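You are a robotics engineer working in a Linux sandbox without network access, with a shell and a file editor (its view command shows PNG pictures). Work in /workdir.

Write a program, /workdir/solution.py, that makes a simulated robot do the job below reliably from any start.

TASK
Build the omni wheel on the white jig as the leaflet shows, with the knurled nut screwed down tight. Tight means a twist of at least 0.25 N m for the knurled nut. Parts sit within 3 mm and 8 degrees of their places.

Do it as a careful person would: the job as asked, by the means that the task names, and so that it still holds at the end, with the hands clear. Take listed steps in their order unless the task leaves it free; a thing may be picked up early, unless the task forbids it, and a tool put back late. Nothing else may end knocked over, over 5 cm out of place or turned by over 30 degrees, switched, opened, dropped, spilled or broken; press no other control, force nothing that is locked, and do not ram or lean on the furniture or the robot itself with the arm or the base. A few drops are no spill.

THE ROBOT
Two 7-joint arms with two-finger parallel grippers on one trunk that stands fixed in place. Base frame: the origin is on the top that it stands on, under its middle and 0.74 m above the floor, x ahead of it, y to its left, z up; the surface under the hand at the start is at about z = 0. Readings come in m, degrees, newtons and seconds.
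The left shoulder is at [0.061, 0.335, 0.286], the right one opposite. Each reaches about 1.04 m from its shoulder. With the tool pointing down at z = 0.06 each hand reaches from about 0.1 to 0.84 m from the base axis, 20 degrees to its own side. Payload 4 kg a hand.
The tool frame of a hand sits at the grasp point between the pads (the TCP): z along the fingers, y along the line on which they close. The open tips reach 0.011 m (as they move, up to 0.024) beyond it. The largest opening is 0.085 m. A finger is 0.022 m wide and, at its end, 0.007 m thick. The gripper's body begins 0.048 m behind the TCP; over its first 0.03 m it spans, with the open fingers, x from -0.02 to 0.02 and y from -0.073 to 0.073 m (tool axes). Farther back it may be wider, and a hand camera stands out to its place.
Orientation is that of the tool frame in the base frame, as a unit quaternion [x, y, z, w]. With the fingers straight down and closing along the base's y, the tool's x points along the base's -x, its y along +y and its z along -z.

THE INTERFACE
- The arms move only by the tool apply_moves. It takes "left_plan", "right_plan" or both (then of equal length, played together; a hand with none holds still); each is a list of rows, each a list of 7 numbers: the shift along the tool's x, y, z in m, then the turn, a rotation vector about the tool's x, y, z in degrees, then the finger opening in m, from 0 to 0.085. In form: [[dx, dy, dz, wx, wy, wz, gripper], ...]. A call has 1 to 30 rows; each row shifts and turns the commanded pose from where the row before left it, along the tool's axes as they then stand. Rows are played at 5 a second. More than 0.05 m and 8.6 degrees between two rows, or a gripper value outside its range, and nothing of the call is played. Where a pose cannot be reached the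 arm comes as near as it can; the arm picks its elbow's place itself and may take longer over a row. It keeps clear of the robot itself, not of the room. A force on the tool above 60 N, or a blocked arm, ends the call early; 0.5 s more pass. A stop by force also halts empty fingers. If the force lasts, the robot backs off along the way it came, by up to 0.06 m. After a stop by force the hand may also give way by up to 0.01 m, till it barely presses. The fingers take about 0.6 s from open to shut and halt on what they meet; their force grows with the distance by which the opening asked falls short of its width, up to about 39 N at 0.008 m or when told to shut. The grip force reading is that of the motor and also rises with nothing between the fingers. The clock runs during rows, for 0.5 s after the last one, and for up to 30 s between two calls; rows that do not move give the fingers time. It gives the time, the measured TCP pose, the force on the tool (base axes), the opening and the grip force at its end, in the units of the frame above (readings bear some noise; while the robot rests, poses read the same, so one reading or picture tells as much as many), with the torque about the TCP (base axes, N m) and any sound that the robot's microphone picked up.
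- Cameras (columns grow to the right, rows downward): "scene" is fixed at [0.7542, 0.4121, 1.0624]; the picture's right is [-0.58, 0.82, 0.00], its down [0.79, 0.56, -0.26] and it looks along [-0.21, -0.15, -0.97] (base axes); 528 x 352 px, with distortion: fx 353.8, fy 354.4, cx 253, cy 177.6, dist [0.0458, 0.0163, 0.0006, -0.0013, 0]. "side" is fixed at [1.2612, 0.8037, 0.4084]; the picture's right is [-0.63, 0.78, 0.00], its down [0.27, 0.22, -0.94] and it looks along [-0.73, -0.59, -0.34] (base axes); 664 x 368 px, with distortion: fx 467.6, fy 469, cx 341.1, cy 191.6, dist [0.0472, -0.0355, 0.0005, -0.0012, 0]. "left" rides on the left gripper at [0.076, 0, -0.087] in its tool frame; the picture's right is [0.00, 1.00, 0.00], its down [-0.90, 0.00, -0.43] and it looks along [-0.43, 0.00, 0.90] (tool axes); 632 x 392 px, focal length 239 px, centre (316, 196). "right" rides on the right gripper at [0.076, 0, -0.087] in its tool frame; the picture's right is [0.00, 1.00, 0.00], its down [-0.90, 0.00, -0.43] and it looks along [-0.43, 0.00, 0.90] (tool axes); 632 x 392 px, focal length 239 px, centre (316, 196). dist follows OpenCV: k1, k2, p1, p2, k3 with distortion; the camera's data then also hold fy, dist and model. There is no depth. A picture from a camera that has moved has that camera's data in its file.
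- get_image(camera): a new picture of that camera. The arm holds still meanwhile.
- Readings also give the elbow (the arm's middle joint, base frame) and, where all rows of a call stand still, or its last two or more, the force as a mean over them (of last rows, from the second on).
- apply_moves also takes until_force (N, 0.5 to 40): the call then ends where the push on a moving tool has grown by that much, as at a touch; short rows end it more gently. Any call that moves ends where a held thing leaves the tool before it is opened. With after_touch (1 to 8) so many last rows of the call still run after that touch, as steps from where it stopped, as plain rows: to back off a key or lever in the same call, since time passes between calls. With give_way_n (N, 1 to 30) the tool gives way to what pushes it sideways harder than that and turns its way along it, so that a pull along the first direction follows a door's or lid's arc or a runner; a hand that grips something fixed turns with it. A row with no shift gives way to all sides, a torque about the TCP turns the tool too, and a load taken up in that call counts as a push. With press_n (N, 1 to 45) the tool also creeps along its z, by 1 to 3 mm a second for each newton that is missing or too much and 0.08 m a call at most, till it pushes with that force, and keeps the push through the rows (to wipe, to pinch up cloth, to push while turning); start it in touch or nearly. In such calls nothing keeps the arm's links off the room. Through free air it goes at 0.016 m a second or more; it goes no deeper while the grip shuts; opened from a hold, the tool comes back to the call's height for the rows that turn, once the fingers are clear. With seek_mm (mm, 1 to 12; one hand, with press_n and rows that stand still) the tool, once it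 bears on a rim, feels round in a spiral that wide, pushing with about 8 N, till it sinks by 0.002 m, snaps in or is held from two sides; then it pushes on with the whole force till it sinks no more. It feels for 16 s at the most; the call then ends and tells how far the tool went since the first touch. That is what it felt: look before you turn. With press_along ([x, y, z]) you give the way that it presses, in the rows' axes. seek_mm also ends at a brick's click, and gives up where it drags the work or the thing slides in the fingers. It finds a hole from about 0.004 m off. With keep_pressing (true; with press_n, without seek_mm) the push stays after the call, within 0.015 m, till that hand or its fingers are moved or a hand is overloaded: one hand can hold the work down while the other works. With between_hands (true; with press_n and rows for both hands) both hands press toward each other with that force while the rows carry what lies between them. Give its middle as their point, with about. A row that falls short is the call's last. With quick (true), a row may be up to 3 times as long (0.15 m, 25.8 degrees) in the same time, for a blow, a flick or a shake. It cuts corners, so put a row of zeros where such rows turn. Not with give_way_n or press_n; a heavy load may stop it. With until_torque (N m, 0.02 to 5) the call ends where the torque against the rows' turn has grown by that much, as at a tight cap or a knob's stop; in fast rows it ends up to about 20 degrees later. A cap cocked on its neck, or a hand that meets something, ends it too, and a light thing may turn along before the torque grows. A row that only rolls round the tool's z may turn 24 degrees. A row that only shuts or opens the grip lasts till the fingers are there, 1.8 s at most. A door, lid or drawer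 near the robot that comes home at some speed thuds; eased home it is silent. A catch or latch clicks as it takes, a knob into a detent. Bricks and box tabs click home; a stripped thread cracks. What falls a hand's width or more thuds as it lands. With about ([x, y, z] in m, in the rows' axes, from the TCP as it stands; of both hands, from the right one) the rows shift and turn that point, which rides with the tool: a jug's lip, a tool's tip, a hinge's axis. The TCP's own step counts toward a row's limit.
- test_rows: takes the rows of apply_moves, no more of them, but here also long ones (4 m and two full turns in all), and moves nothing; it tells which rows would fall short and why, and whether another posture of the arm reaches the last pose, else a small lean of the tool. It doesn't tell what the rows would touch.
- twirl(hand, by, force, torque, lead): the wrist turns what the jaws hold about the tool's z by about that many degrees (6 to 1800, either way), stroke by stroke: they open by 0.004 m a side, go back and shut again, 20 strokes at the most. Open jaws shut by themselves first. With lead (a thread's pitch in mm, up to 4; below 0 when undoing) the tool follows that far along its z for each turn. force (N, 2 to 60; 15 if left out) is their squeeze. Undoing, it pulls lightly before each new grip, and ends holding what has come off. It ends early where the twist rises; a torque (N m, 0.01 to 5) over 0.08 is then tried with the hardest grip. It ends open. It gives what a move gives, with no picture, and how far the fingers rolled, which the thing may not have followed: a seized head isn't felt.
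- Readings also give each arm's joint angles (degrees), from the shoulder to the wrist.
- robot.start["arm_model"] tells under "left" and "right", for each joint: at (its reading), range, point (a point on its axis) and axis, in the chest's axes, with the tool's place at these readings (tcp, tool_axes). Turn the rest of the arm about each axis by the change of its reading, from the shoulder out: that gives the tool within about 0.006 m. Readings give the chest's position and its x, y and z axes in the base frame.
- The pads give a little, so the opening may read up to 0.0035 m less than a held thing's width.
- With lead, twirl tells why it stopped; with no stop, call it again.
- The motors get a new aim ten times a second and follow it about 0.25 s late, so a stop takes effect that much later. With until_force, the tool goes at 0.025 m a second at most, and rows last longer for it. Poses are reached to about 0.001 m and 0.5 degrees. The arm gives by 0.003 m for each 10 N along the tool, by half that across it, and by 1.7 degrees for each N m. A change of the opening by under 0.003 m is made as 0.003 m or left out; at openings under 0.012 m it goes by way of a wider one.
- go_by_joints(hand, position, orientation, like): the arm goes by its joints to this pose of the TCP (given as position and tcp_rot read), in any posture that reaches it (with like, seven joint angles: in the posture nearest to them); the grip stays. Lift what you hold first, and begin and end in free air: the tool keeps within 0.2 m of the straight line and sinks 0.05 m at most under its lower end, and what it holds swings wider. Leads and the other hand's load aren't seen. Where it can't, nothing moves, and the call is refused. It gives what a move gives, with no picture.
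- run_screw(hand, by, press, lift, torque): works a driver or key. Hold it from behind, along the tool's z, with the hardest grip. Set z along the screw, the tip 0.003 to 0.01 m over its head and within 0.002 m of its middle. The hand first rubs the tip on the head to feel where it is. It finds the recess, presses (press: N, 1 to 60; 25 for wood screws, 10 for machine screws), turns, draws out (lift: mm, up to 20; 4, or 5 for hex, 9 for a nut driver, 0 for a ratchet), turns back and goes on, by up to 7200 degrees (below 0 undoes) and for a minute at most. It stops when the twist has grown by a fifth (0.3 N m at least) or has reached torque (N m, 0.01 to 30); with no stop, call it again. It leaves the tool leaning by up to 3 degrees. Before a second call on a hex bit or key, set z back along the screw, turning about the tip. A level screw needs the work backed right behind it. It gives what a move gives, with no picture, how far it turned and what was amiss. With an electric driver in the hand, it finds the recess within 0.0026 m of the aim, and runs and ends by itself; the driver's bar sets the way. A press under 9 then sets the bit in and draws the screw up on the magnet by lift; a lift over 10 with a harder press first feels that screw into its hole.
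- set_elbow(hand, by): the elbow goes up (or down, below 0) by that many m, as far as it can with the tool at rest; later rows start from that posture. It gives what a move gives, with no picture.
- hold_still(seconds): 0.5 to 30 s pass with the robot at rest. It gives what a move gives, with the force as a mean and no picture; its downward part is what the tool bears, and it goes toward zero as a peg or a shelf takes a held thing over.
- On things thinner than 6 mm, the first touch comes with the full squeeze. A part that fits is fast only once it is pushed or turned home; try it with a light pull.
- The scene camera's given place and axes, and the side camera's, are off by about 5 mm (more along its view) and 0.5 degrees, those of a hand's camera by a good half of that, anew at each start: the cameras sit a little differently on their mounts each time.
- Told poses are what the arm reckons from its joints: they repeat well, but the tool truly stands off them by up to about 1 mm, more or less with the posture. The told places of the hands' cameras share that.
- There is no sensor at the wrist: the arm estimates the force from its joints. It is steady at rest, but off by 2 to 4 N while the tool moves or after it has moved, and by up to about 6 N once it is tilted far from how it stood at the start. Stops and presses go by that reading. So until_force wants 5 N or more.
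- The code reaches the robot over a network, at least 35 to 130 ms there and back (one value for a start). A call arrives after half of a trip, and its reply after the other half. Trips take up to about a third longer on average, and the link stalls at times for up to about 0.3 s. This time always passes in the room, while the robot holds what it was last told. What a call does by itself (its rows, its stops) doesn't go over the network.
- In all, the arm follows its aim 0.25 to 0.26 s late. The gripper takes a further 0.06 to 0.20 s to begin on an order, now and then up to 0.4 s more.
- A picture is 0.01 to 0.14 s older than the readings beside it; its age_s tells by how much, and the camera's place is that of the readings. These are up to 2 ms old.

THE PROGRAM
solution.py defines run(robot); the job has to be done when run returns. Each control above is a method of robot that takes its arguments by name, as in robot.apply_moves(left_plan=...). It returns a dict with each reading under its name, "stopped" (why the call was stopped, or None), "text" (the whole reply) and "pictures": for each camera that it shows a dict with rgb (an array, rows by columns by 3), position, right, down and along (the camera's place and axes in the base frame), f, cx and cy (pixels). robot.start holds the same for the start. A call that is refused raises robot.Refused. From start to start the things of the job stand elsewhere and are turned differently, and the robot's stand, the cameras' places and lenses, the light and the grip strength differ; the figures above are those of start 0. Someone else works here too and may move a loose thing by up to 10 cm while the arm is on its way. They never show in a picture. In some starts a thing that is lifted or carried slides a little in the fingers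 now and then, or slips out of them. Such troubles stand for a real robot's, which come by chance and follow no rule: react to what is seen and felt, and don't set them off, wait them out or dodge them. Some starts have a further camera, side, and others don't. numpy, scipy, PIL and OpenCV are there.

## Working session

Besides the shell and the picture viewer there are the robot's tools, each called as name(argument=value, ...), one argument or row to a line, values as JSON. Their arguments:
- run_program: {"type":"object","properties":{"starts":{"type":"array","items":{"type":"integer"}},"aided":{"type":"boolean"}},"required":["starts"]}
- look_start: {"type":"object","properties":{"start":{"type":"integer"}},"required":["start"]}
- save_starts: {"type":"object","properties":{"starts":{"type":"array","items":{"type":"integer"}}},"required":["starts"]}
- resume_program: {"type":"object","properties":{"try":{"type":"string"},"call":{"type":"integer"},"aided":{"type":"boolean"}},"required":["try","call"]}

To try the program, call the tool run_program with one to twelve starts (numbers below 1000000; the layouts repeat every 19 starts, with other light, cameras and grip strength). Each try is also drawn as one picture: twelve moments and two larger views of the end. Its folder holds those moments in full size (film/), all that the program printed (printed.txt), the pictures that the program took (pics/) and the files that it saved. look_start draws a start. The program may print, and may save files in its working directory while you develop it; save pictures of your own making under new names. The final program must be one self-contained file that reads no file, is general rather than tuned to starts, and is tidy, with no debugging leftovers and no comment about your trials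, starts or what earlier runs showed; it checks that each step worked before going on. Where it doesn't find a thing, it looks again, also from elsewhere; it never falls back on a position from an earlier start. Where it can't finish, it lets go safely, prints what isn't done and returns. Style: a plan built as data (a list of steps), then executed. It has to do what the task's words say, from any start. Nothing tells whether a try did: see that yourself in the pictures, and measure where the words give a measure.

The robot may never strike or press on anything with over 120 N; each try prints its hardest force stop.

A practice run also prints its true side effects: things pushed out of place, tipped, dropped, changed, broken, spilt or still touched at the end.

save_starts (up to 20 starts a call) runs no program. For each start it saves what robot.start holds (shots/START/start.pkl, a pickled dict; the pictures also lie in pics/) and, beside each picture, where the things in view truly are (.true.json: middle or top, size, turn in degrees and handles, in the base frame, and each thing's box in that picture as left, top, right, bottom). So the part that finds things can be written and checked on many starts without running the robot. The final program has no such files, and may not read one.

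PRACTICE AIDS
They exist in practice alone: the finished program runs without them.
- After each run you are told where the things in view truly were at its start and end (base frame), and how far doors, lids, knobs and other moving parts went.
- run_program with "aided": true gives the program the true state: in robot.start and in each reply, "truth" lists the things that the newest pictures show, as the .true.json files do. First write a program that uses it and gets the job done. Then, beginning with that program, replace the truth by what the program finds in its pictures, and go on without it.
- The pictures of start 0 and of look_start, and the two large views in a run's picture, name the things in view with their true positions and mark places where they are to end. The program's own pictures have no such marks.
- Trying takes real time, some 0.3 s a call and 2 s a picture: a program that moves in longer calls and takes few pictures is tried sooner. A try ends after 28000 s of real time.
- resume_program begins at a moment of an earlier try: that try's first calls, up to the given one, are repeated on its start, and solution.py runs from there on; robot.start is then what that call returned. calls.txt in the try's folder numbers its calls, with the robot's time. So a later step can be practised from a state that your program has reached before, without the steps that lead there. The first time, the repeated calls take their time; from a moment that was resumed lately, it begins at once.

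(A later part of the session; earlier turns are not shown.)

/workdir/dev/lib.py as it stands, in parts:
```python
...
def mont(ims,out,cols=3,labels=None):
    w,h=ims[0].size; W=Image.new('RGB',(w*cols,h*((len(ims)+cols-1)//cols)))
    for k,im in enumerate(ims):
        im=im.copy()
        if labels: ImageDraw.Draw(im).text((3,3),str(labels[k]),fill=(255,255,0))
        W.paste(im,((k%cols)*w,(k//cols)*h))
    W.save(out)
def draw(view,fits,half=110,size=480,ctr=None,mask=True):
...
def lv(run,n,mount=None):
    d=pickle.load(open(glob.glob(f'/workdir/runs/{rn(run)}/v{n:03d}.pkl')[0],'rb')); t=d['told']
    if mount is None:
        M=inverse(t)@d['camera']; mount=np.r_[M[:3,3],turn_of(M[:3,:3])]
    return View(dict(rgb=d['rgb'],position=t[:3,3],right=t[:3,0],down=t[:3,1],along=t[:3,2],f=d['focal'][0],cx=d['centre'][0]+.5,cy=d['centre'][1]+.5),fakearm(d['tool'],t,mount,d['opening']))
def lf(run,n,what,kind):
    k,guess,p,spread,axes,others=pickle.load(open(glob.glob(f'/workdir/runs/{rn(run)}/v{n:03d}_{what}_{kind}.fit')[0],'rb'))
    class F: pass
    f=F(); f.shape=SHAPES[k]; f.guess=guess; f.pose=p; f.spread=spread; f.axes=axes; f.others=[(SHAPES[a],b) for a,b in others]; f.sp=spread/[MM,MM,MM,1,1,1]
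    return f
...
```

```bash
cd /workdir; cat dev/lib.py; for d in runs/057_start* runs/049_start*; do [ -f $d/log.txt ] && echo $d $(awk '/STEP nut started/{f=1} /STEP nut screwed/{f=0} f' $d/log.txt | grep "measure hub" | sed 's/.* q /q /' | tr '\n' ' '); done; awk '/STEP.*nut/{f=1} f' runs/057_start2/log.txt | grep -v "^survey\|^leaflet\|     id \|    lower\|    down" | cut -c1-190 | sed -n 90,150p
```

```text
import pickle,glob,sys,time,json
from PIL import Image,ImageDraw
import os
_src=''.join(open('/workdir/dev/'+f).read() for f in sorted(os.listdir('/workdir/dev')) if f[0] in 'abcde' and f.endswith('.py') and ('_' in f[:3]))
exec(compile(_src,'sol','exec'))
np.set_printoptions(suppress=True,linewidth=200)
def pk(f):
    d=pickle.load(open(f,'rb')); return list(d['pictures'].values())[0] if 'pictures' in d else d
import types
def fakearm(tool,told,mount,w): return types.SimpleNamespace(tool=tool,camera=inverse(tool)@told,mount=mount,width=w)
def load(f,mount=np.zeros(6)):
    d=pk(f); return View(d,fakearm(pose(d['tp'],d['tR']),camera_of(d),mount,d['w']))
def mont(ims,out,cols=3,labels=None):
    w,h=ims[0].size; W=Image.new('RGB',(w*cols,h*((len(ims)+cols-1)//cols)))
    for k,im in enumerate(ims):
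        im=im.copy()
        if labels: ImageDraw.Draw(im).text((3,3),str(labels[k]),fill=(255,255,0))
        W.paste(im,((k%cols)*w,(k//cols)*h))
    W.save(out)
def draw(view,fits,half=110,size=480,ctr=None,mask=True):
    fits=fits if isinstance(fits,list) else [fits]
    c=view.project(carry(fits[0].pose,fits[0].shape.middle)) if ctr is None else np.array(ctr,float)
    s=size/2/half; M=np.array([[s,0,size/2-s*c[0]],[0,s,size/2-s*c[1]]])
    im=cv2.warpAffine(view.rgb,M,(size,size),flags=cv2.INTER_CUBIC).clip(0,255).astype(np.uint8)
    if mask:
        m=cv2.warpAffine(view.clear,M,(size,size)); im[(m==0)]=(im[m==0]*0.7+[0,0,50]).astype(np.uint8)
    for f in fits:
        e=Edges(view,f.shape,f.pose,f.axes,f.spread,f.others)
        if not len(e.pixels): continue
        e.search(4); w=(e.strength*np.exp(-0.5*(e.found/0.8)**2)).max(1)
        for p,ww in zip(e.pixels@M[:,:2].T+M[:,2],w):
            cv2.circle(im,tuple(np.round(p*16).astype(int)),14,(0,255,255) if ww>0.35 else (255,0,255),-1,cv2.LINE_AA,4)
    return Image.fromarray(im)
def desc(f):
    T=f.pose; return f"{(T[:3,3]*1000).round(2)} yaw {yaw_of(T):.2f} tilt {T[2,:2].round(3)*57.3} q {f.quality:.2f} n {f.count}"
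def lv(run,n,mount=None):
    d=pickle.load(open(glob.glob(f'/workdir/runs/{rn(run)}/v{n:03d}.pkl')[0],'rb')); t=d['told']
    if mount is None:
        M=inverse(t)@d['camera']; mount=np.r_[M[:3,3],turn_of(M[:3,:3])]
    return View(dict(rgb=d['rgb'],position=t[:3,3],right=t[:3,0],down=t[:3,1],along=t[:3,2],f=d['focal'][0],cx=d['centre'][0]+.5,cy=d['centre'][1]+.5),fakearm(d['tool'],t,mount,d['opening']))
def lf(run,n,what,kind):
    k,guess,p,spread,axes,others=pickle.load(open(glob.glob(f'/workdir/runs/{rn(run)}/v{n:03d}_{what}_{kind}.fit')[0],'rb'))
    class F: pass
    f=F(); f.shape=SHAPES[k]; f.guess=guess; f.pose=p; f.spread=spread; f.axes=axes; f.others=[(SHAPES[a],b) for a,b in others]; f.sp=spread/[MM,MM,MM,1,1,1]
    return f
def bright(v,g=0.55):
    v.rgb=255*(v.rgb/255)**g; return v
def rn(run): return run if isinstance(run,str) else '%03d_*'%run
runs/057_start1011
runs/057_start104 q 0.67 n 120
runs/057_start12 q 0.48 n 128
runs/057_start2 q 0.21 n 97 q 0.15 n 116 q 0.16 n 104 q 0.17 n 116 q 0.16 n 98 q 0.43 n 128
runs/057_start3 q 0.54 n 124
runs/057_start408 q 0.48 n 135
runs/057_start7 q 0.66 n 130
runs/057_start714
nut started on the stud: the hub isn't seen
  v202 held nut [474.4  85.5  40. ] yaw -63.4 d [-0.2  0.1  0.2  0.1 -0.1 -0. ] q 0.68 n 104
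  v202 wide nut [474.3  85.5  40. ] yaw -63.4 d [-0.2  0.1  0.2  0.  -0.2 -0. ] q 0.69 n 104
    let go nut  err [-0.1 -0.   0.3] F [-1.7, 0.4, 1.6] w 0.0476 g 0.1 t 1603.4 [ 21  45 -16  99  19  39 -73]
  TRUTH nut {(0.475, 0.085, 0.007, -17.0, 0)} survey [array([475.,  86.,   0.])]
  FALLEN 208 nut mid [516.1 185.3  70.9] yaw 23 tilt 10 q 0.37 close 3 known False
  v209 measure nut [475.4  85.9  -0. ] yaw 0.0 d [ 0.8  0.2 -0.   0.   0.   0. ] q 0.59 n 141
    gripped nut (0, 0) err [-0.3  0.  -0.6] F [-0.3, -0.7, 2.0] w 0.0381 g 24.2 t 1644.3 [  5  53 -42  98  46  48  37]
  v210 heldU nut [475.   83.2  56.2] yaw -0.0 d [ 2.2  0.3 -1.6  0.5 -3.1  0. ] q 0.28 n 184
  v210 wideU nut [474.4  80.1  61.5] yaw -0.0 d [ 5.4  0.1 -6.9  0.  -2.4  0. ] q 0.33 n 168
  v210 held nut [475.7  85.1  40.5] yaw 0.0 d [ 0.6  0.2 -0.1 -0.1 -0.5 -0. ] q 0.50 n 103
  v210 wide nut [475.7  85.   40.6] yaw 0.0 d [ 0.7  0.2 -0.2  0.  -0.5 -0. ] q 0.49 n 104
  v211 held nut [509.  236.1  95.5] yaw 7.1 d [ 0.2  0.5  0.4  0.2 -0.3  0. ] q 0.63 n 102
  v211 wide nut [509.  235.4  96.3] yaw 7.1 d [ 0.6  0.3 -0.4  0.   2.5 -0. ] q 0.62 n 101
  v211 measure hub [506.9 199.8  19.2] yaw 39.6 d [ 0.  -2.4 -0.1  0.  -0.   2.5] q 0.16 n 98
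      rejected
nut started on the stud: the hub isn't seen
  v212 held nut [504.5 325.2  40.7] yaw 18.2 d [ 0.2 -0.2 -0.1  0.3 -0.1  0. ] q 0.64 n 102
  v212 wide nut [504.4 325.3  40.7] yaw 18.3 d [ 0.1 -0.1 -0.   0.  -0.1  0. ] q 0.64 n 102
    let go nut  err [-0.1  0.1  0.2] F [-0.9, 0.6, 2.3] w 0.0484 g 0.0 t 1664.7 [-26  49 -40 105  44  43  48]
  TRUTH nut {(0.505, 0.325, 0.007, 1.0, 0)} survey [array([504., 325.,   0.])]
  v216 measure nut [505.1 324.6  -0. ] yaw 0.0 d [ 1.2 -0.4 -0.   0.   0.   0. ] q 0.59 n 139
    gripped nut (0, 0) err [ 0.3 -0.2 -0.1] F [-0.9, -0.7, 1.8] w 0.0381 g 24.3 t 1690.6 [ -5  42  -8 106  10  33 -99]
  v217 heldU nut [504.7 327.3  57.9] yaw 0.1 d [ 1.7  0.5 -3.5 -0.1 -5.3 -0.1] q 0.39 n 184
  v217 wideU nut [504.4 329.3  60.3] yaw 0.0 d [ 3.7  0.2 -5.9  0.  -4.8 -0. ] q 0.41 n 171
  v217 held nut [504.7 324.8  40.1] yaw -0.0 d [-0.2  0.5  0.1 -0.3 -0.3  0. ] q 0.66 n 104
  v217 wide nut [504.6 324.5  39.7] yaw -0.0 d [-0.4  0.4  0.5  0.  -0.5  0. ] q 0.65 n 106
    stopped in row 8 (left hand): the held thing left the tool; the commanded pose is now the measured one [0.5103 0.1671 0.136 ] 0.0 1697.1
nut started on the stud: the part slipped out of the fingers
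  TRUTH nut {(0.506, 0.257, 0.071, 29.0, 2)} survey []
  FALLEN 228 nut mid [505.6 256.9  71.5] yaw 180 tilt 2 q 0.67 close 3 known False
  v229 measure nut [505.9 256.8  64.4] yaw 179.6 d [-0.1 -0.2  0.   0.   0.   0. ] q 0.75 n 141
    gripped nut (2, 0) err [ 0.1  0.2 -0.3] F [-0.8, -0.4, 1.9] w 0.0367 g 23.8 t 1753.9 [-13  38 -31 103  26  44  73]
  v230 heldU nut [505.1 255.3 121.7] yaw 179.6 d [ 1.7 -0.2 -2.9 -0.3 -6.3 -0.1] q 0.44 n 166
  v230 wideU nut [504.8 254.7 122.5] yaw 179.5 d [ 2.3 -0.1 -3.7  0.  -7.  -0. ] q 0.47 n 166
  v230 held nut [505.9 257.4 104. ] yaw 179.6 d [-0.  -0.   0.6 -0.1 -0.5 -0. ] q 0.73 n 97
  v230 wide nut [506.  257.5 103.8] yaw 179.6 d [-0.2 -0.   0.8  0.  -0.7 -0. ] q 0.73 n 99
  v231 held nut [518.5 233.7  95.3] yaw 172.0 d [-0.  -0.1  0.6 -0.1 -0.5  0. ] q 0.67 n 97
  v231 wide nut [518.6 233.9  95.1] yaw 172.0 d [-0.2 -0.   0.8  0.  -0.7  0. ] q 0.66 n 98
  v231 measure hub [504.5 201.3  19.3] yaw 34.7 d [-0.9  0.3 -0.   0.   0.  -2.4] q 0.43 n 128
   nut touches at [0.21111446 0.44076456 1.02868455]
    twirl 360 0.3332 [None, 1795.1, 360.0, 4, [-0.8, -1.0, 0.1]]
  v232 measure nut [504.6 202.3  79.4] yaw 34.8 d [ 0.6  0.6 -0.8 -0.   0.2  0.1] q 0.68 n 139
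   seat miss [ 0.54  0.61 -0.83]
STEP nut screwed down tight 1797.6
  v233 measure nut [504.9 202.3  79.4] yaw 0.0 d [0.4 0.  0.  0.  0.  0. ] q 0.69 n 141
    twirl 720 0.3332 [None, 1863.5, 720.0, 6, [-0.9, 0.2, 1.5]]
  v234 measure nut [504.7 202.4  75.9] yaw 0.0 d [-0.2  0.1  0.   0.   0.   0. ] q 0.67 n 128
    twirl 720 0.3332 [None, 1931.3, 720.0, 6, [-1.8, -0.1, 2.3]]
  v235 measure nut [504.9 202.2  72.4] yaw 0.0 d [ 0.1 -0.2  0.   0.   0.   0. ] q 0.67 n 131
    twirl 600 0.3332 ['the twist at the wrist rose to the torque asked for', 1968.1, 227.0, 4, [-0.3, 0.9, 2.4]]
  v236 measure nut [504.8 202.3  71.3] yaw 0.0 d [-0.1  0.   0.   0.   0.   0. ] q 0.65 n 129
    twirl 360 0.3332 ['the twist at the wrist rose to the torque asked for', 1988.5, 11.0, 2, [-0.4, -0.6, 1.5]]
  v237 measure nut [504.9 202.2  71.3] yaw 0.0 d [ 0.2 -0.   0.   0.   0.   0. ] q 0.67 n 130
    twirl 360 0.3332 ['the twist at the wrist rose to the torque asked for', 2008.7, 11.0, 2, [-1.3, 0.6, 1.1]]
  v238 measure nut [505.1 202.   71.8] yaw 34.7 d [ 0.8  0.1  0.5 -0.1 -0.1  0. ] q 0.58 n 129
   seat miss [0.82 0.13 0.54]
The wheel is built and its nut is tight.
```

```bash
cd /workdir; cat dev/c1_vision.py
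```

```text
# ---------------------------------------------------------------- the gripper's shape

FINGER_WIDTH = 22.0


def tip_reach(opening):
    """How far the finger tips reach beyond the TCP; they move on an arc."""
    return 0.011 + 0.05715 * (np.sqrt(1 - (opening / 2 / 0.05715 - 0.096) ** 2) - 0.7627)


def gripper_blocks(opening):
    """The gripper as convex blocks in the tool frame, each given by its corners."""
    face, tip = opening / 2 / MM, tip_reach(opening) / MM
    sections = [  # half width in x, then corners in (y, z)
        (FINGER_WIDTH / 2, [(face, tip), (face + 6.5, tip), (face, tip - 38), (face + 6.5, tip - 38)]),
        (7.5, [(face + 6, tip - 6.5), (face + 13, tip - 6.5), (face, tip - 45), (face + 13, tip - 45)]),
        (19.5, [(face, tip - 39), (face + 14, tip - 39), (6, -85), (20, -85)]),
        (13.5, [(face + 10, tip - 40), (face + 31, tip - 44), (face + 31, tip - 55), (66, -74), (40, -80)]),
    ]
    blocks = [[(x, side * y, z) for x in (-half, half) for y, z in corners]
              for half, corners in sections for side in (-1, 1)]
    blocks.append([(x, y, z) for x, z in ((-20, -48), (20, -48), (-37, -78), (37, -78)) for y in (-35, 35)])
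    return [np.array(block) * MM for block in blocks]


# ---------------------------------------------------------------- pictures

GOOD_FIT, FAIR_FIT, SURE_FIT = 0.3, 0.4, 0.52


def camera_of(picture):
    axes = np.array([picture["right"], picture["down"], picture["along"]]).T
    return pose(picture["position"], Rotation.from_matrix(axes).as_matrix())


class View:
    """One picture with its camera. A hand's camera is placed by the tool's pose, and the gripper is masked."""

    def __init__(self, picture, arm=None):
        self.rgb = np.asarray(picture["rgb"], np.float32)
        self.light = (self.rgb / 255) ** 2.2
        self.focal = np.array([picture["f"], picture.get("fy", picture["f"])])
        self.centre = np.array([picture["cx"], picture["cy"]]) - 0.5
        self.bend = np.asarray(picture.get("dist", np.zeros(5)), float)
        self.told = arm.tool @ arm.camera if arm else camera_of(picture)
        self.correct(arm.mount if arm else np.zeros(6))
        self.clear = np.zeros(self.rgb.shape[:2], np.uint8)
        self.clear[2:-2, 2:-2] = 1
        if arm:
            self.tool = arm.tool
            self.opening = arm.width  # dev
            for block in gripper_blocks(arm.width):
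                self.cover(carry(arm.tool, block), margin=2 if arm.mount.any() else 10)

    def colours(self):
        return colours_of(self)

    def correct(self, mount):
        """Applies how the camera truly sits: a shift and a turn, in its own axes."""
        self.camera = self.told @ pose(mount[:3], turn(mount[3:]))
        self.eye = self.camera[:3, 3]

    def project(self, points):
        local = (points - self.eye) @ self.camera[:3, :3]
        flat = np.clip(local[..., :2] / np.maximum(local[..., 2:], 1e-4), -50, 50)
        if self.bend.any():
            k1, k2, p1, p2, k3 = self.bend
            x, y = flat[..., 0], flat[..., 1]
            r2 = np.minimum(x * x + y * y, 1.5)
            flat = flat * (1 + r2 * (k1 + r2 * (k2 + r2 * k3)))[..., None] + np.stack(
                [2 * p1 * x * y + p2 * (r2 + 2 * x * x), p1 * (r2 + 2 * y * y) + 2 * p2 * x * y], -1)
        return flat * self.focal + self.centre

    def outline(self, points):
        return cv2.convexHull(np.round(self.project(points)).astype(np.int32))

    def cover(self, corners, margin):
        """Marks what a convex thing with these corners hides."""
        cv2.fillConvexPoly(self.clear, self.outline(corners), 0)
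        cv2.polylines(self.clear, [self.outline(corners)], True, 0, 2 * margin)

    @staticmethod
    def sample(image, pixels, smooth=cv2.INTER_LINEAR):
        """The image's values at these pixels (any shape by 2); zero outside it."""
        flat = pixels.reshape(-1, 2).astype(np.float32)
        rows = np.resize(flat, (len(flat) // 512 + 1, 512, 2))
        values = cv2.remap(image, rows, None, smooth).reshape(-1, *image.shape[2:])
        return values[:len(flat)].reshape(pixels.shape[:-1] + image.shape[2:])

    def shows(self, points, things=()):
        """Which points are in the picture and hidden neither by the gripper nor by these (shape, pose)."""
        seen = self.sample(self.clear, self.project(points), cv2.INTER_NEAREST) > 0
        steps = np.r_[np.arange(0.7, 20, 0.9), np.arange(20, 80, 2.0)][:, None] * MM
        for shape, where in things:
            local = carry(inverse(where), points[seen])
            rays = unit(carry(inverse(where), self.eye) - local)
            seen[seen] = ~shape.holds(local[:, None] + rays[:, None] * steps).any(1)
        return seen


class Edges:
    """The edges of a shape that a view should show, and the picture's edges that lie near each of them."""
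    STEP = 0.5

    def __init__(self, view, shape, where, axes, spread, others):
        rotation = where[:3, :3]
        to_eye = carry(inverse(where), view.eye) - shape.points
        front_a, front_b = (shape.face_a * to_eye).sum(1) > 0, (shape.face_b * to_eye).sum(1) > 0
        use = np.flatnonzero((front_a != front_b) | (shape.sharp & front_a))
        lifted = shape.points[use] + 0.45 * MM * unit(shape.face_a[use] + shape.face_b[use])
        use = use[view.shows(carry(where, lifted), [(shape, where), *others])]
        points = carry(where, shape.points[use])
        pixels = view.project(points)
        along = unit(view.project(points + shape.tangents[use] @ rotation.T * 0.1 * MM) - pixels)
        across = along[:, ::-1] * [1, -1]
        arms = points - carry(where, shape.middle)
        moves = [np.broadcast_to(axis, arms.shape) for axis in axes.T]
        moves += [np.cross(axis, arms) * np.radians(1) for axis in axes.T]
        self.gain = np.stack([((view.project(points + 0.01 * move * size) - pixels) * across).sum(1) * 100
                              for move, size in zip(moves, spread)], 1)
        self.view, self.local, self.pixels, self.along, self.across = view, shape.points[use], pixels, along, across

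    def search(self, reach):
        """Finds the strongest steps in colour within so many pixels across each edge."""
        offsets = np.arange(-reach - 1.5, reach + 1.6, self.STEP)
        lines = self.pixels[:, None] + self.across[:, None] * offsets[:, None]
        colour = sum(View.sample(self.view.light, lines + self.along[:, None] * side, cv2.INTER_CUBIC)
                     for side in (-1, 0, 1)) / 3
        slope = length(colour[:, 2:] - colour[:, :-2])
        contrast = slope / (colour[:, 1:-1].mean(2) + 0.04)
        before, here, after = slope[:, :-2], slope[:, 1:-1], slope[:, 2:]
        peak = (here > before) & (here >= after) & (View.sample(self.view.clear, lines[:, 2:-2]) > 0)
        strength = peak * contrast[:, 1:-1] ** 2 / (contrast[:, 1:-1] ** 2 + 0.35 ** 2)
        place = offsets[2:-2] + self.STEP * (before - after) / np.minimum(2 * (before + after - 2 * here), -1e-6)
        best = np.argsort(-strength, axis=1)[:, :7]
        self.found, self.strength = np.take_along_axis(place, best, 1), np.take_along_axis(strength, best, 1)


class Fit:
    """The pose near a guess at which a shape's edges lie on the edges in the views.

    spread tells how uncertain the guess is: three shifts (mm) and three turns along the given axes.
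    """

    def __init__(self, views, shape, guess, spread, axes=np.eye(3), others=()):
        self.views, self.shape, self.guess, self.axes, self.others = views, shape, guess, axes, others
        self.spread = np.array(spread, float) * [MM, MM, MM, 1, 1, 1]
        self.state, self.quality, self.pose, self.count = np.zeros(6), 0.0, guess, 0
        for wide, blurs in ((True, (1.5, 1.0)), (False, (1.2, 0.9, 0.7)), (False, (0.7, 0.6, 0.6))):
            if not self._look(wide):
                self.quality = 0.0
                return
            step = self._scan() if wide else np.zeros(6)
            for blur in blurs:
                step = self._refine(step, blur)
            self.state = self.state + step
            self.pose = self._pose_at(self.state)
            self.quality = float(self._match(step, 0.8).max(1).mean())

    def _pose_at(self, state):
        change = state * self.spread
        pivot = carry(self.guess, self.shape.middle)
        return pose(pivot + self.axes @ change[:3], turn(self.axes @ change[3:])) @ shifted(self.guess, -pivot)

    def _look(self, wide):
        self.edges = [Edges(view, self.shape, self.pose, self.axes, self.spread, self.others) for view in self.views]
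        self.edges = [edges for edges in self.edges if len(edges.pixels)]
        self.count = sum(len(edges.pixels) for edges in self.edges)
        if self.count < 30:
            return False
        self.gain = np.concatenate([edges.gain for edges in self.edges])
        self.reach = int(np.clip(3 * np.percentile(length(self.gain), 90), 4, 30)) if wide else 4
        for edges in self.edges:
            edges.search(self.reach)
        self.found = np.concatenate([edges.found for edges in self.edges])
        self.strength = np.concatenate([edges.strength for edges in self.edges])
        return True

    def _match(self, step, blur):
        return self.strength * np.exp(-0.5 * ((self.found - (self.gain @ step)[:, None]) / blur) ** 2)

    def _scan(self):
        """Tries many poses, then more round the best ones."""
        random = np.random.default_rng(0)
        rows = random.permutation(self.count)[:400]
        offsets = np.arange(-self.reach, self.reach + 0.1, Edges.STEP)
        trials = random.normal(size=(2500, 6)) * 1.3
        for blur, keep, jitter in ((max(1.5, self.reach / 9), 40, 0.3), (1.4, 15, 0.12), (1.0, 1, 0.0)):
            miss = (self.found[rows, None] - offsets[:, None]) / blur
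            table = (self.strength[rows, None] * np.exp(-0.5 * miss ** 2)).max(2)
            column = np.round((trials @ self.gain[rows].T + self.reach) / Edges.STEP).astype(int)
            score = table[np.arange(len(rows)), np.clip(column, 0, len(offsets) - 1)].mean(1)
            best = trials[np.argsort(0.003 * (trials ** 2).sum(1) - score)[:keep]]
            trials = np.r_[best, np.repeat(best, 1200 // keep, 0) + random.normal(size=(1200, 6)) * jitter]
        return best[0]

    def _refine(self, step, blur):
        for _ in range(3):
            match = self._match(step, blur)
            self.weight = match.max(1)
            self.target = np.take_along_axis(self.found, match.argmax(1)[:, None], 1)[:, 0]
            pull = self.gain.T * self.weight
            step = np.linalg.solve(pull @ self.gain + np.eye(6), pull @ self.target - self.state)
        return step


def likeliest(fits, lead, worth=lambda fit: fit.quality):
    """The first fit, which is the one from the expected pose, unless another one is better by this lead."""
    return max(fits, key=lambda fit: worth(fit) + lead * (fit is fits[0]))
```

```bash
cd /workdir; awk '/STEP washer/{f=1} /STEP nut started/{f=0} f' runs/057_start2/log.txt | grep "measure hub\|seat miss\|measure washer\|INJECT\|TRUTH" | cut -c1-170; cat > /tmp/v.py <<'E'
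import sys; sys.path.insert(0,'/workdir/dev')
from lib import *
ims=[]
for n in (177,184,194,231):
    v=lv('057_start2',n); f=lf('057_start2',n,'measure','hub')
    ims.append(draw(v,f,half=70,size=440))
for r in ('057_start12','057_start408'):
    fs=sorted(glob.glob(f'/workdir/runs/{r}/v*_measure_hub.fit'))[-1]; n=int(os.path.basename(fs)[1:4])
    ims.append(draw(lv(r,n),lf(r,n,'measure','hub'),half=70,size=440))
mont(ims,'/workdir/t.png',3)
E
python3 /tmp/v.py
```

```text
  v130 measure washer [756.6  35.4  -0.1] yaw 0.0 d [ 0.6 -0.1 -0.1  0.   0.   0. ] q 0.75 n 136
  v132 measure washer [685.3  69.8  -0.1] yaw 0.3 d [ 0.3 -0.2 -0.1  0.   0.   0. ] q 0.73 n 136
INJECT late washer at [0.524 0.16  0.111] off 46
  TRUTH washer {(0.523, 0.16, 0.068, -73.0, 1)} survey [array([573., 133.,   0.])]
  v136 measure washer [575.  131.7  -0. ] yaw 0.0 d [ 1.8 -1.7 -0.   0.   0.   0. ] q 0.06 n 137
  TRUTH washer {(0.523, 0.16, 0.068, -73.0, 1)} survey [array([573., 134.,   0.])]
  v143 measure washer [523.3 160.   63.8] yaw -131.2 d [-0.5  0.3 -0.1  0.   0.   0. ] q 0.84 n 138
INJECT late washer at [0.557 0.179 0.101] off 57
  TRUTH washer {(0.694, 0.174, 0.004, -46.0, 0)} survey [array([693., 174.,   0.])]
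  v147 measure washer [693.8 173.8  -0.1] yaw 0.0 d [ 1.2  0.1 -0.1  0.   0.   0. ] q 0.79 n 137
  v148 measure hub [505.4 201.6  19.3] yaw 37.1 d [ 0.3 -0.4 -0.2  0.   0.   0.8] q 0.65 n 195
  v149 measure washer [505.4 202.1  63.5] yaw 37.1 d [ 0.3  0.2  0.2 -0.1  0.  -0. ] q 0.83 n 117
   seat miss [0.31 0.23 0.2 ]
```

View /workdir/t.png

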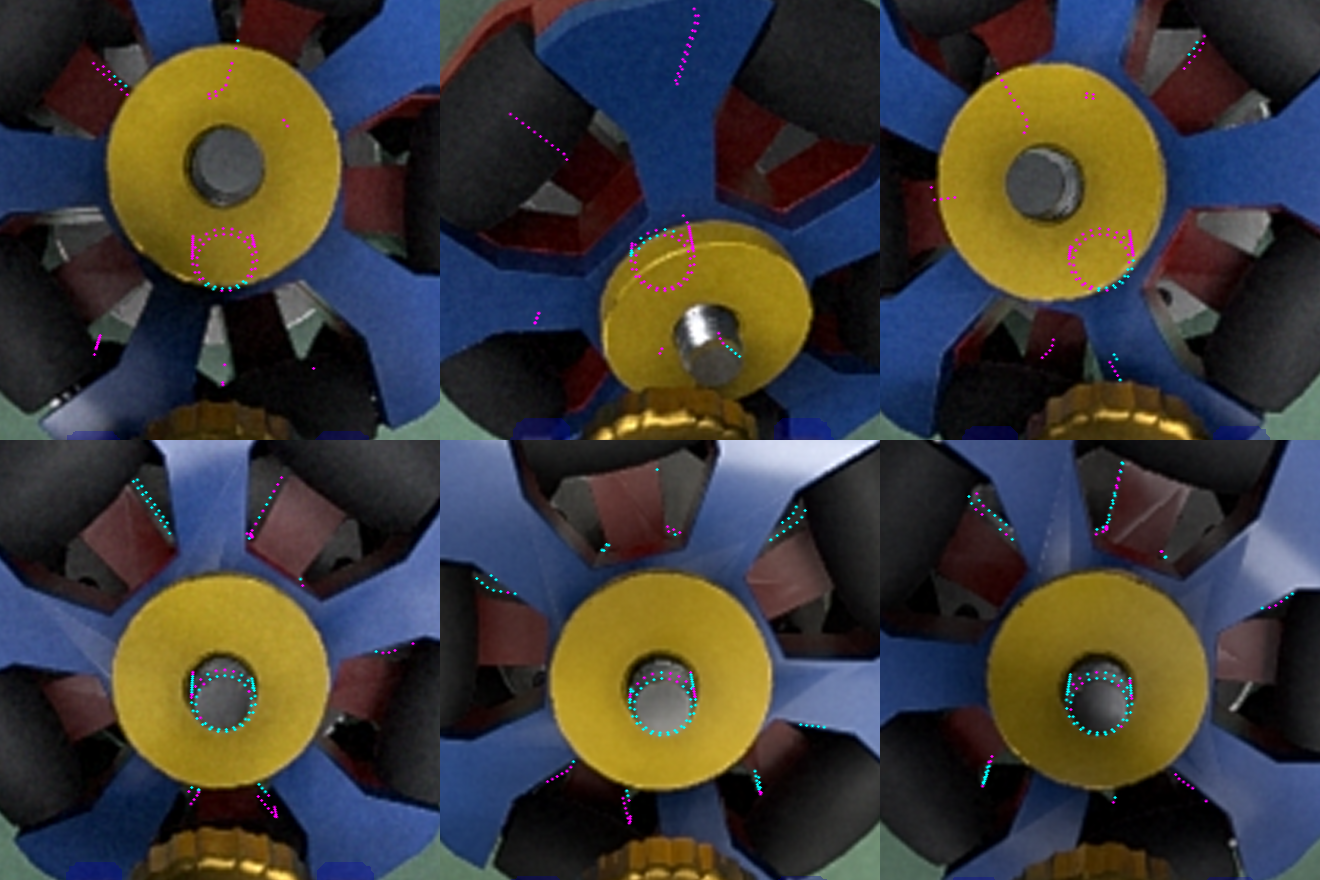

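```bash
cd /workdir; cat dev/c2_finding.py; cat dev/t47.py
```

```text
# ---------------------------------------------------------------- finding things by colour and outline

Look = namedtuple("Look", "colour height turns")
LOOKS = {  # the height (mm) at which the outline lies, and the turns that look different
    "jig": Look("white", 5, [0]),
    "hub": Look("white", 9, range(0, 72, 8)),
    "middle": Look("red", 19, range(0, 72, 8)),
    "cover": Look("blue", 6, range(0, 72, 8)),
    "washer": Look("yellow", 6, [0]),
    "nut": Look("yellow", 10, [0]),
    "roller": Look("black", 17, range(0, 180, 15)),
}
DISCS = ("washer", "nut")
Sighting = namedtuple("Sighting", "score kind pose view")


def colours_of(view):
    """How much each pixel has of each colour that matters, judged against the green of the table."""
    logs = np.log(cv2.GaussianBlur(view.rgb, (0, 0), 0.6) + 12)
    hue, light = logs[..., ::2] - logs[..., 1:2], logs.mean(2)
    green, usual = np.array([-0.22, -0.19]), 5.0
    for _ in range(3):
        table = (length(hue - green) < 0.12) & (view.clear > 0) & (light > 4.2)
        if table.any():
            green, usual = np.median(hue[table], 0), np.median(light[table])
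    hue, light = hue - green, light - usual
    redder, bluer = hue[..., 0], hue[..., 1]
    colours = {
        "table": ramp(length(hue), 0.18, 0.11) * ramp(light, -1.3, -0.9) * ramp(light, 0.5, 0.35),
        "wood": ramp(length(hue - [0.35, -0.1]), 0.2, 0.12) * ramp(light, -0.8, -0.4),
        "grey": ramp(length(hue - [0.2, 0.16]), 0.2, 0.13),
        "black": ramp(length(hue - [0.23, 0.13]), 0.28, 0.18) * ramp(light, -0.1, -0.35),
        "red": ramp(redder, 0.35, 0.55) * ramp(bluer, -0.3, -0.15),
        "blue": ramp(bluer - redder, 0.1, 0.25) * ramp(bluer, 0.1, 0.2),
        "yellow": ramp(bluer, -0.15, -0.3) * ramp(redder, 0.0, 0.1),
    }
    colours["white"] = colours["grey"] * ramp(light, -0.15, 0.15)
    glint, glare = 0.6 * colours["white"], ramp(view.rgb[..., :2].min(2), 225, 245)
    colours["red"], colours["blue"] = np.maximum(colours["red"], glint), np.maximum(colours["blue"], glint)
    colours["yellow"] = np.max([colours["yellow"], glint + 0.6 * colours["wood"], glare], 0)
    colours["ground"] = np.maximum(colours["table"], colours["wood"])
    return {name: (image * view.clear).astype(np.float32) for name, image in colours.items()}


def colour_share(kind, fit):
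    """How much of a fitted part shows the part's colour. White in the shade can't be told."""
    (view,), colour = fit.views, LOOKS[kind].colour
    points = carry(fit.pose, fit.shape.skin)
    shares = View.sample(view.colours[colour], view.project(points[view.shows(points, fit.others)]))
    return 1.0 if colour == "white" else float(shares.sum() / max(len(shares), 1))


class Chart:
    """A grid over the part of the room that the arms reach, onto which pictures are laid."""

    def __init__(self, cell):
        self.cell = cell
        x, y = np.meshgrid(np.arange(-0.2, 1.2, cell), np.arange(-0.5, 0.5, cell))
        self.points = np.stack([x, y, 0 * x], -1)

    def lay(self, view, names, height):
        pixels = view.project(self.points + UP * height).astype(np.float32)
        return [cv2.remap(view.colours[name], pixels, None, cv2.INTER_LINEAR) for name in names]

    def room_in(self, mask):
        """How far each cell of a mask lies from its border."""
        return cv2.distanceTransform(mask.astype(np.uint8), cv2.DIST_L2, 3) * self.cell

    def stencil(self, radius, yaw):
        """The points of a square patch of the grid, as a thing that is turned by yaw has them."""
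        ticks = np.arange(-int(radius / self.cell), int(radius / self.cell) + 1) * self.cell
        x, y = np.meshgrid(ticks, ticks)
        return np.stack([x, y, 0 * x], -1) @ turn(UP * yaw)

    def matches(self, own, ground, stencils, least):
        """(score, pose) where own colour fills a stencil's inside and the ground shows round it."""
        def share(image, mask):
            return cv2.filter2D(image, -1, mask.astype(np.float32) / mask.sum(), borderType=cv2.BORDER_CONSTANT)

        best, yaws = np.zeros_like(own), np.zeros_like(own)
        for yaw, inside, outside in stencils:
            score = share(own, inside) * share(ground, outside)
            yaws[score > best] = yaw
            best = np.maximum(best, score)
        peaks = (best > least) & (best == cv2.dilate(best, np.ones((9, 9))))
        found = sorted(zip(best[peaks], self.points[peaks], yaws[peaks]), key=lambda match: -match[0])
        return [(float(score), level(*point, yaw)) for score, point, yaw in found]


FINE, COARSE = Chart(0.002), Chart(0.005)
RANDOM = np.random.default_rng(0)


@functools.lru_cache(maxsize=None)
def stencils_of(kind):
    shape, stencils = SHAPES[kind], []
    for yaw in LOOKS[kind].turns:
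        points = FINE.stencil(shape.radius + 0.014, yaw)
        inside = np.any([shape.holds(points + UP * z) for z in np.linspace(*shape.extent[:, 2], 15)[1:-1]], 0)
        if kind == "roller":
            inside &= np.abs(points[..., 1]) < 0.016
        apart = FINE.room_in(~inside)
        outside = (apart > 0.0025) & (apart < 0.011)
        if kind in ("middle", "washer", "nut"):
            outside &= length(points) > shape.radius
        stencils.append((yaw, inside, outside))
    return stencils


def sightings(views, kinds, least=0.3):
    """Where these views seem to show parts of these kinds, the likeliest first."""
    found = []
    for view in views:
        for kind in kinds:
            look = LOOKS[kind]
            own, ground = FINE.lay(view, (look.colour, "ground" if kind == "roller" else "table"), look.height * MM)
            found += [Sighting(score, kind, where, view)
                      for score, where in FINE.matches(own, ground * (1 - own), stencils_of(kind), least)]
    return sorted(found, key=lambda sighting: -sighting.score)


def seen_as(views, colour, height=0.0):
    """For each view, how much each cell of the coarse chart has of a colour."""
    return np.array([COARSE.lay(view, [colour], height)[0] for view in views])


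def lies_by_colour(views, kind, spots, look_alikes):
    """Poses near these spots, at any tilt, where all the views show a part's colour; the likeliest first.

    The colour counts less beyond the table and where it may be that of a look-alike, given by points on it.
    """
    def axes_of(states):
        return turn(states[:, 3:] * [1, 1, 0]) @ turn(states[:, 3:] * UP)

    def scores(states):
        points = states[:, None, :3] + skin @ axes_of(states).transpose(0, 2, 1)
        total = sum(View.sample(image, view.project(points)) for view, image in zip(views, images))
        return (total[..., 0] / np.maximum(total[..., 1], 2) * (points[..., 2] > -MM)).mean(1)

    shape, colour = SHAPES[kind], "grey" if kind == "hub" else LOOKS[kind].colour  # metal looks dark when tilted
    skin = RANDOM.permutation(shape.skin)[:80] - shape.middle
    table, images = COARSE.points[seen_as(views, "table").max(0) > 0.9], []
    for view in views:
        share = np.full(view.clear.shape, 0.25, np.float32)
        for points, value in [(table, 1.0)] + [(points, 0.5) for points in look_alikes]:
            if len(points):
                cv2.fillConvexPoly(share, view.outline(points), value)
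        images.append(np.dstack([view.colours[colour] * share, view.clear]))
    states = np.c_[spots, RANDOM.normal(size=spots.shape) * [20, 20, 180]]
    states = states[np.argsort(-scores(states))[:60]]
    for jitter in np.geomspace(1, 0.1, 10)[:, None] * [0.008, 0.008, 0.008, 15, 15, 15]:
        trials = states + np.r_[np.zeros((1, 60, 6)), RANDOM.normal(size=(40, 60, 6)) * jitter]
        states = trials[scores(trials.reshape(-1, 6)).reshape(-1, 60).argmax(0), np.arange(60)]
    states = states[np.argsort(-scores(states))[:20]]
    return [pose(place, axes) @ pose(-shape.middle) for place, axes in zip(states[:, :3], axes_of(states))]


def find_leaflet(views, facing):
    """Points on the leaflet and its stand. It faces a given place, and is known by its edge on the table."""
    width, depth, height, lean = 0.42, 0.193, 0.265, 0.135
    table = seen_as(views, "table").max(0)
    paper = seen_as(views, "white").max(0) * (1 - table)
    stencils = []
    for yaw in range(0, 360, 2):
        x, y, _ = np.moveaxis(COARSE.stencil(width / 2 + 0.04, yaw), -1, 0)
        beyond = np.maximum(np.abs(x) - width / 2, -y)
        stencils.append((yaw, (beyond < 0) & (y < 0.05), (beyond > 0) & (beyond < 0.02) & (y < 0.04)))
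    face = box((-width / 2, width / 2), (0, 0), (0, height), 0.01)
    face[:, 1] = face[:, 2] * lean / height
    for _, where in COARSE.matches(paper, table, stencils, 0.3):
        if carry(inverse(where), facing)[1] < -0.05:
            print("leaflet", _, carry(where, np.array([0, depth / 2, 0])).round(3), yaw_of(where))  # dev
            return carry(where, np.r_[face, box((-width / 2, width / 2), (lean, depth), (0, 0.2), 0.02)])
    return None


def find_tray(views):
    """Points that fill the wooden tray."""
    wood = (seen_as(views, "wood", 0.012).max(0) > 0.5) & (seen_as(views, "table", 0.012).max(0) < 0.5)
    outlines, _ = cv2.findContours(wood.astype(np.uint8), cv2.RETR_EXTERNAL, cv2.CHAIN_APPROX_SIMPLE)
    inside = np.zeros(wood.shape, np.uint8)
    for outline in sorted(outlines, key=cv2.contourArea)[-1:]:
        if cv2.contourArea(outline) * COARSE.cell ** 2 > 0.005:
            cv2.fillConvexPoly(inside, cv2.convexHull(outline), 1)
    return np.concatenate([COARSE.points[inside > 0] + UP * z for z in (0.008, 0.02)])


import sys; sys.path.insert(0,'dev')
import lib
from lib import *
from multiprocessing import Pool
cv2.setNumThreads(1)
opt=dict(a.split('=') for a in sys.argv[1:])
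def one(f):
    d=pickle.load(open(f,'rb')); run=f.split('/')[-2]; kind=d['kind']; shape=SHAPES[kind]
    views=[lv(run,n) for n in d['ids'][0]]; close=[lv(run,n) for n in d['ids'][1]]
    room=Room(); room.things=[Thing(k,p) for k,p,fx in d['things']]; room.leaflet,room.tray=d['leaflet'],d['tray']
    tr=list(d['truth'])
    if kind=='roller':
        un=[x for x in tr if min([length(t.place-x[:3]) for t in room.things if t.kind==kind]+[1])>0.008]; tr=un or tr
    tr=min(tr,key=lambda t:length(np.array(t[:3])-carry(d['pose'],shape.middle)))
    la=room.look_alikes(kind); t0=time.time()
    near=d.get('near'); near=np.array(tr[:3])+np.random.default_rng(1).normal(size=3)*0.03 if near is None else near
    c=Thing(kind,lies_by_colour(views,kind,near*[1,1,0]+box((-0.15, 0.15), (-0.15, 0.15), (0.01, 0.09), 0.012),la)[0]).middle; e1=length(c-tr[:3])*1000
    lies=lies_by_colour(views+close,kind,c+box(*[(-0.03, 0.03)] * 3, 0.004),la)
    th=room.identify_askew(close or views,kind,lies); fit=room._fit
    e=length(carry(fit.pose,shape.middle)-tr[:3])*1000; tilt=angle_between((th or fit).pose[:3,2],UP); tt=min(tr[4],180-tr[4])
    bad=e>4.5 or (abs(min(tilt,180-tilt)-tt)>5 and kind!='roller') or th is None
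    return f"{'BAD' if bad else 'ok '} {run[9:]:5} {f[-7:-4]} {kind:7} e1 {e1:4.0f} e {e:4.1f} tilt {tilt:3.0f}/{tr[4]:3} q {fit.quality:.2f} known {room._known} {tr[:3]} t {time.time()-t0:.1f}"
fs=[f for f in sorted(glob.glob(f"/workdir/runs/{opt.get('run','051')}_*/fallen*.pkl")) if pickle.load(open(f,'rb'))['kind'] in opt.get('k','hub middle cover washer nut roller')]
with Pool(2) as p: R=p.map(one,fs)
for r in R:
    if r.startswith('BAD') or 'v' in opt: print(r)
print(len(R),'cases',sum(r.startswith('BAD') for r in R),'bad')
```

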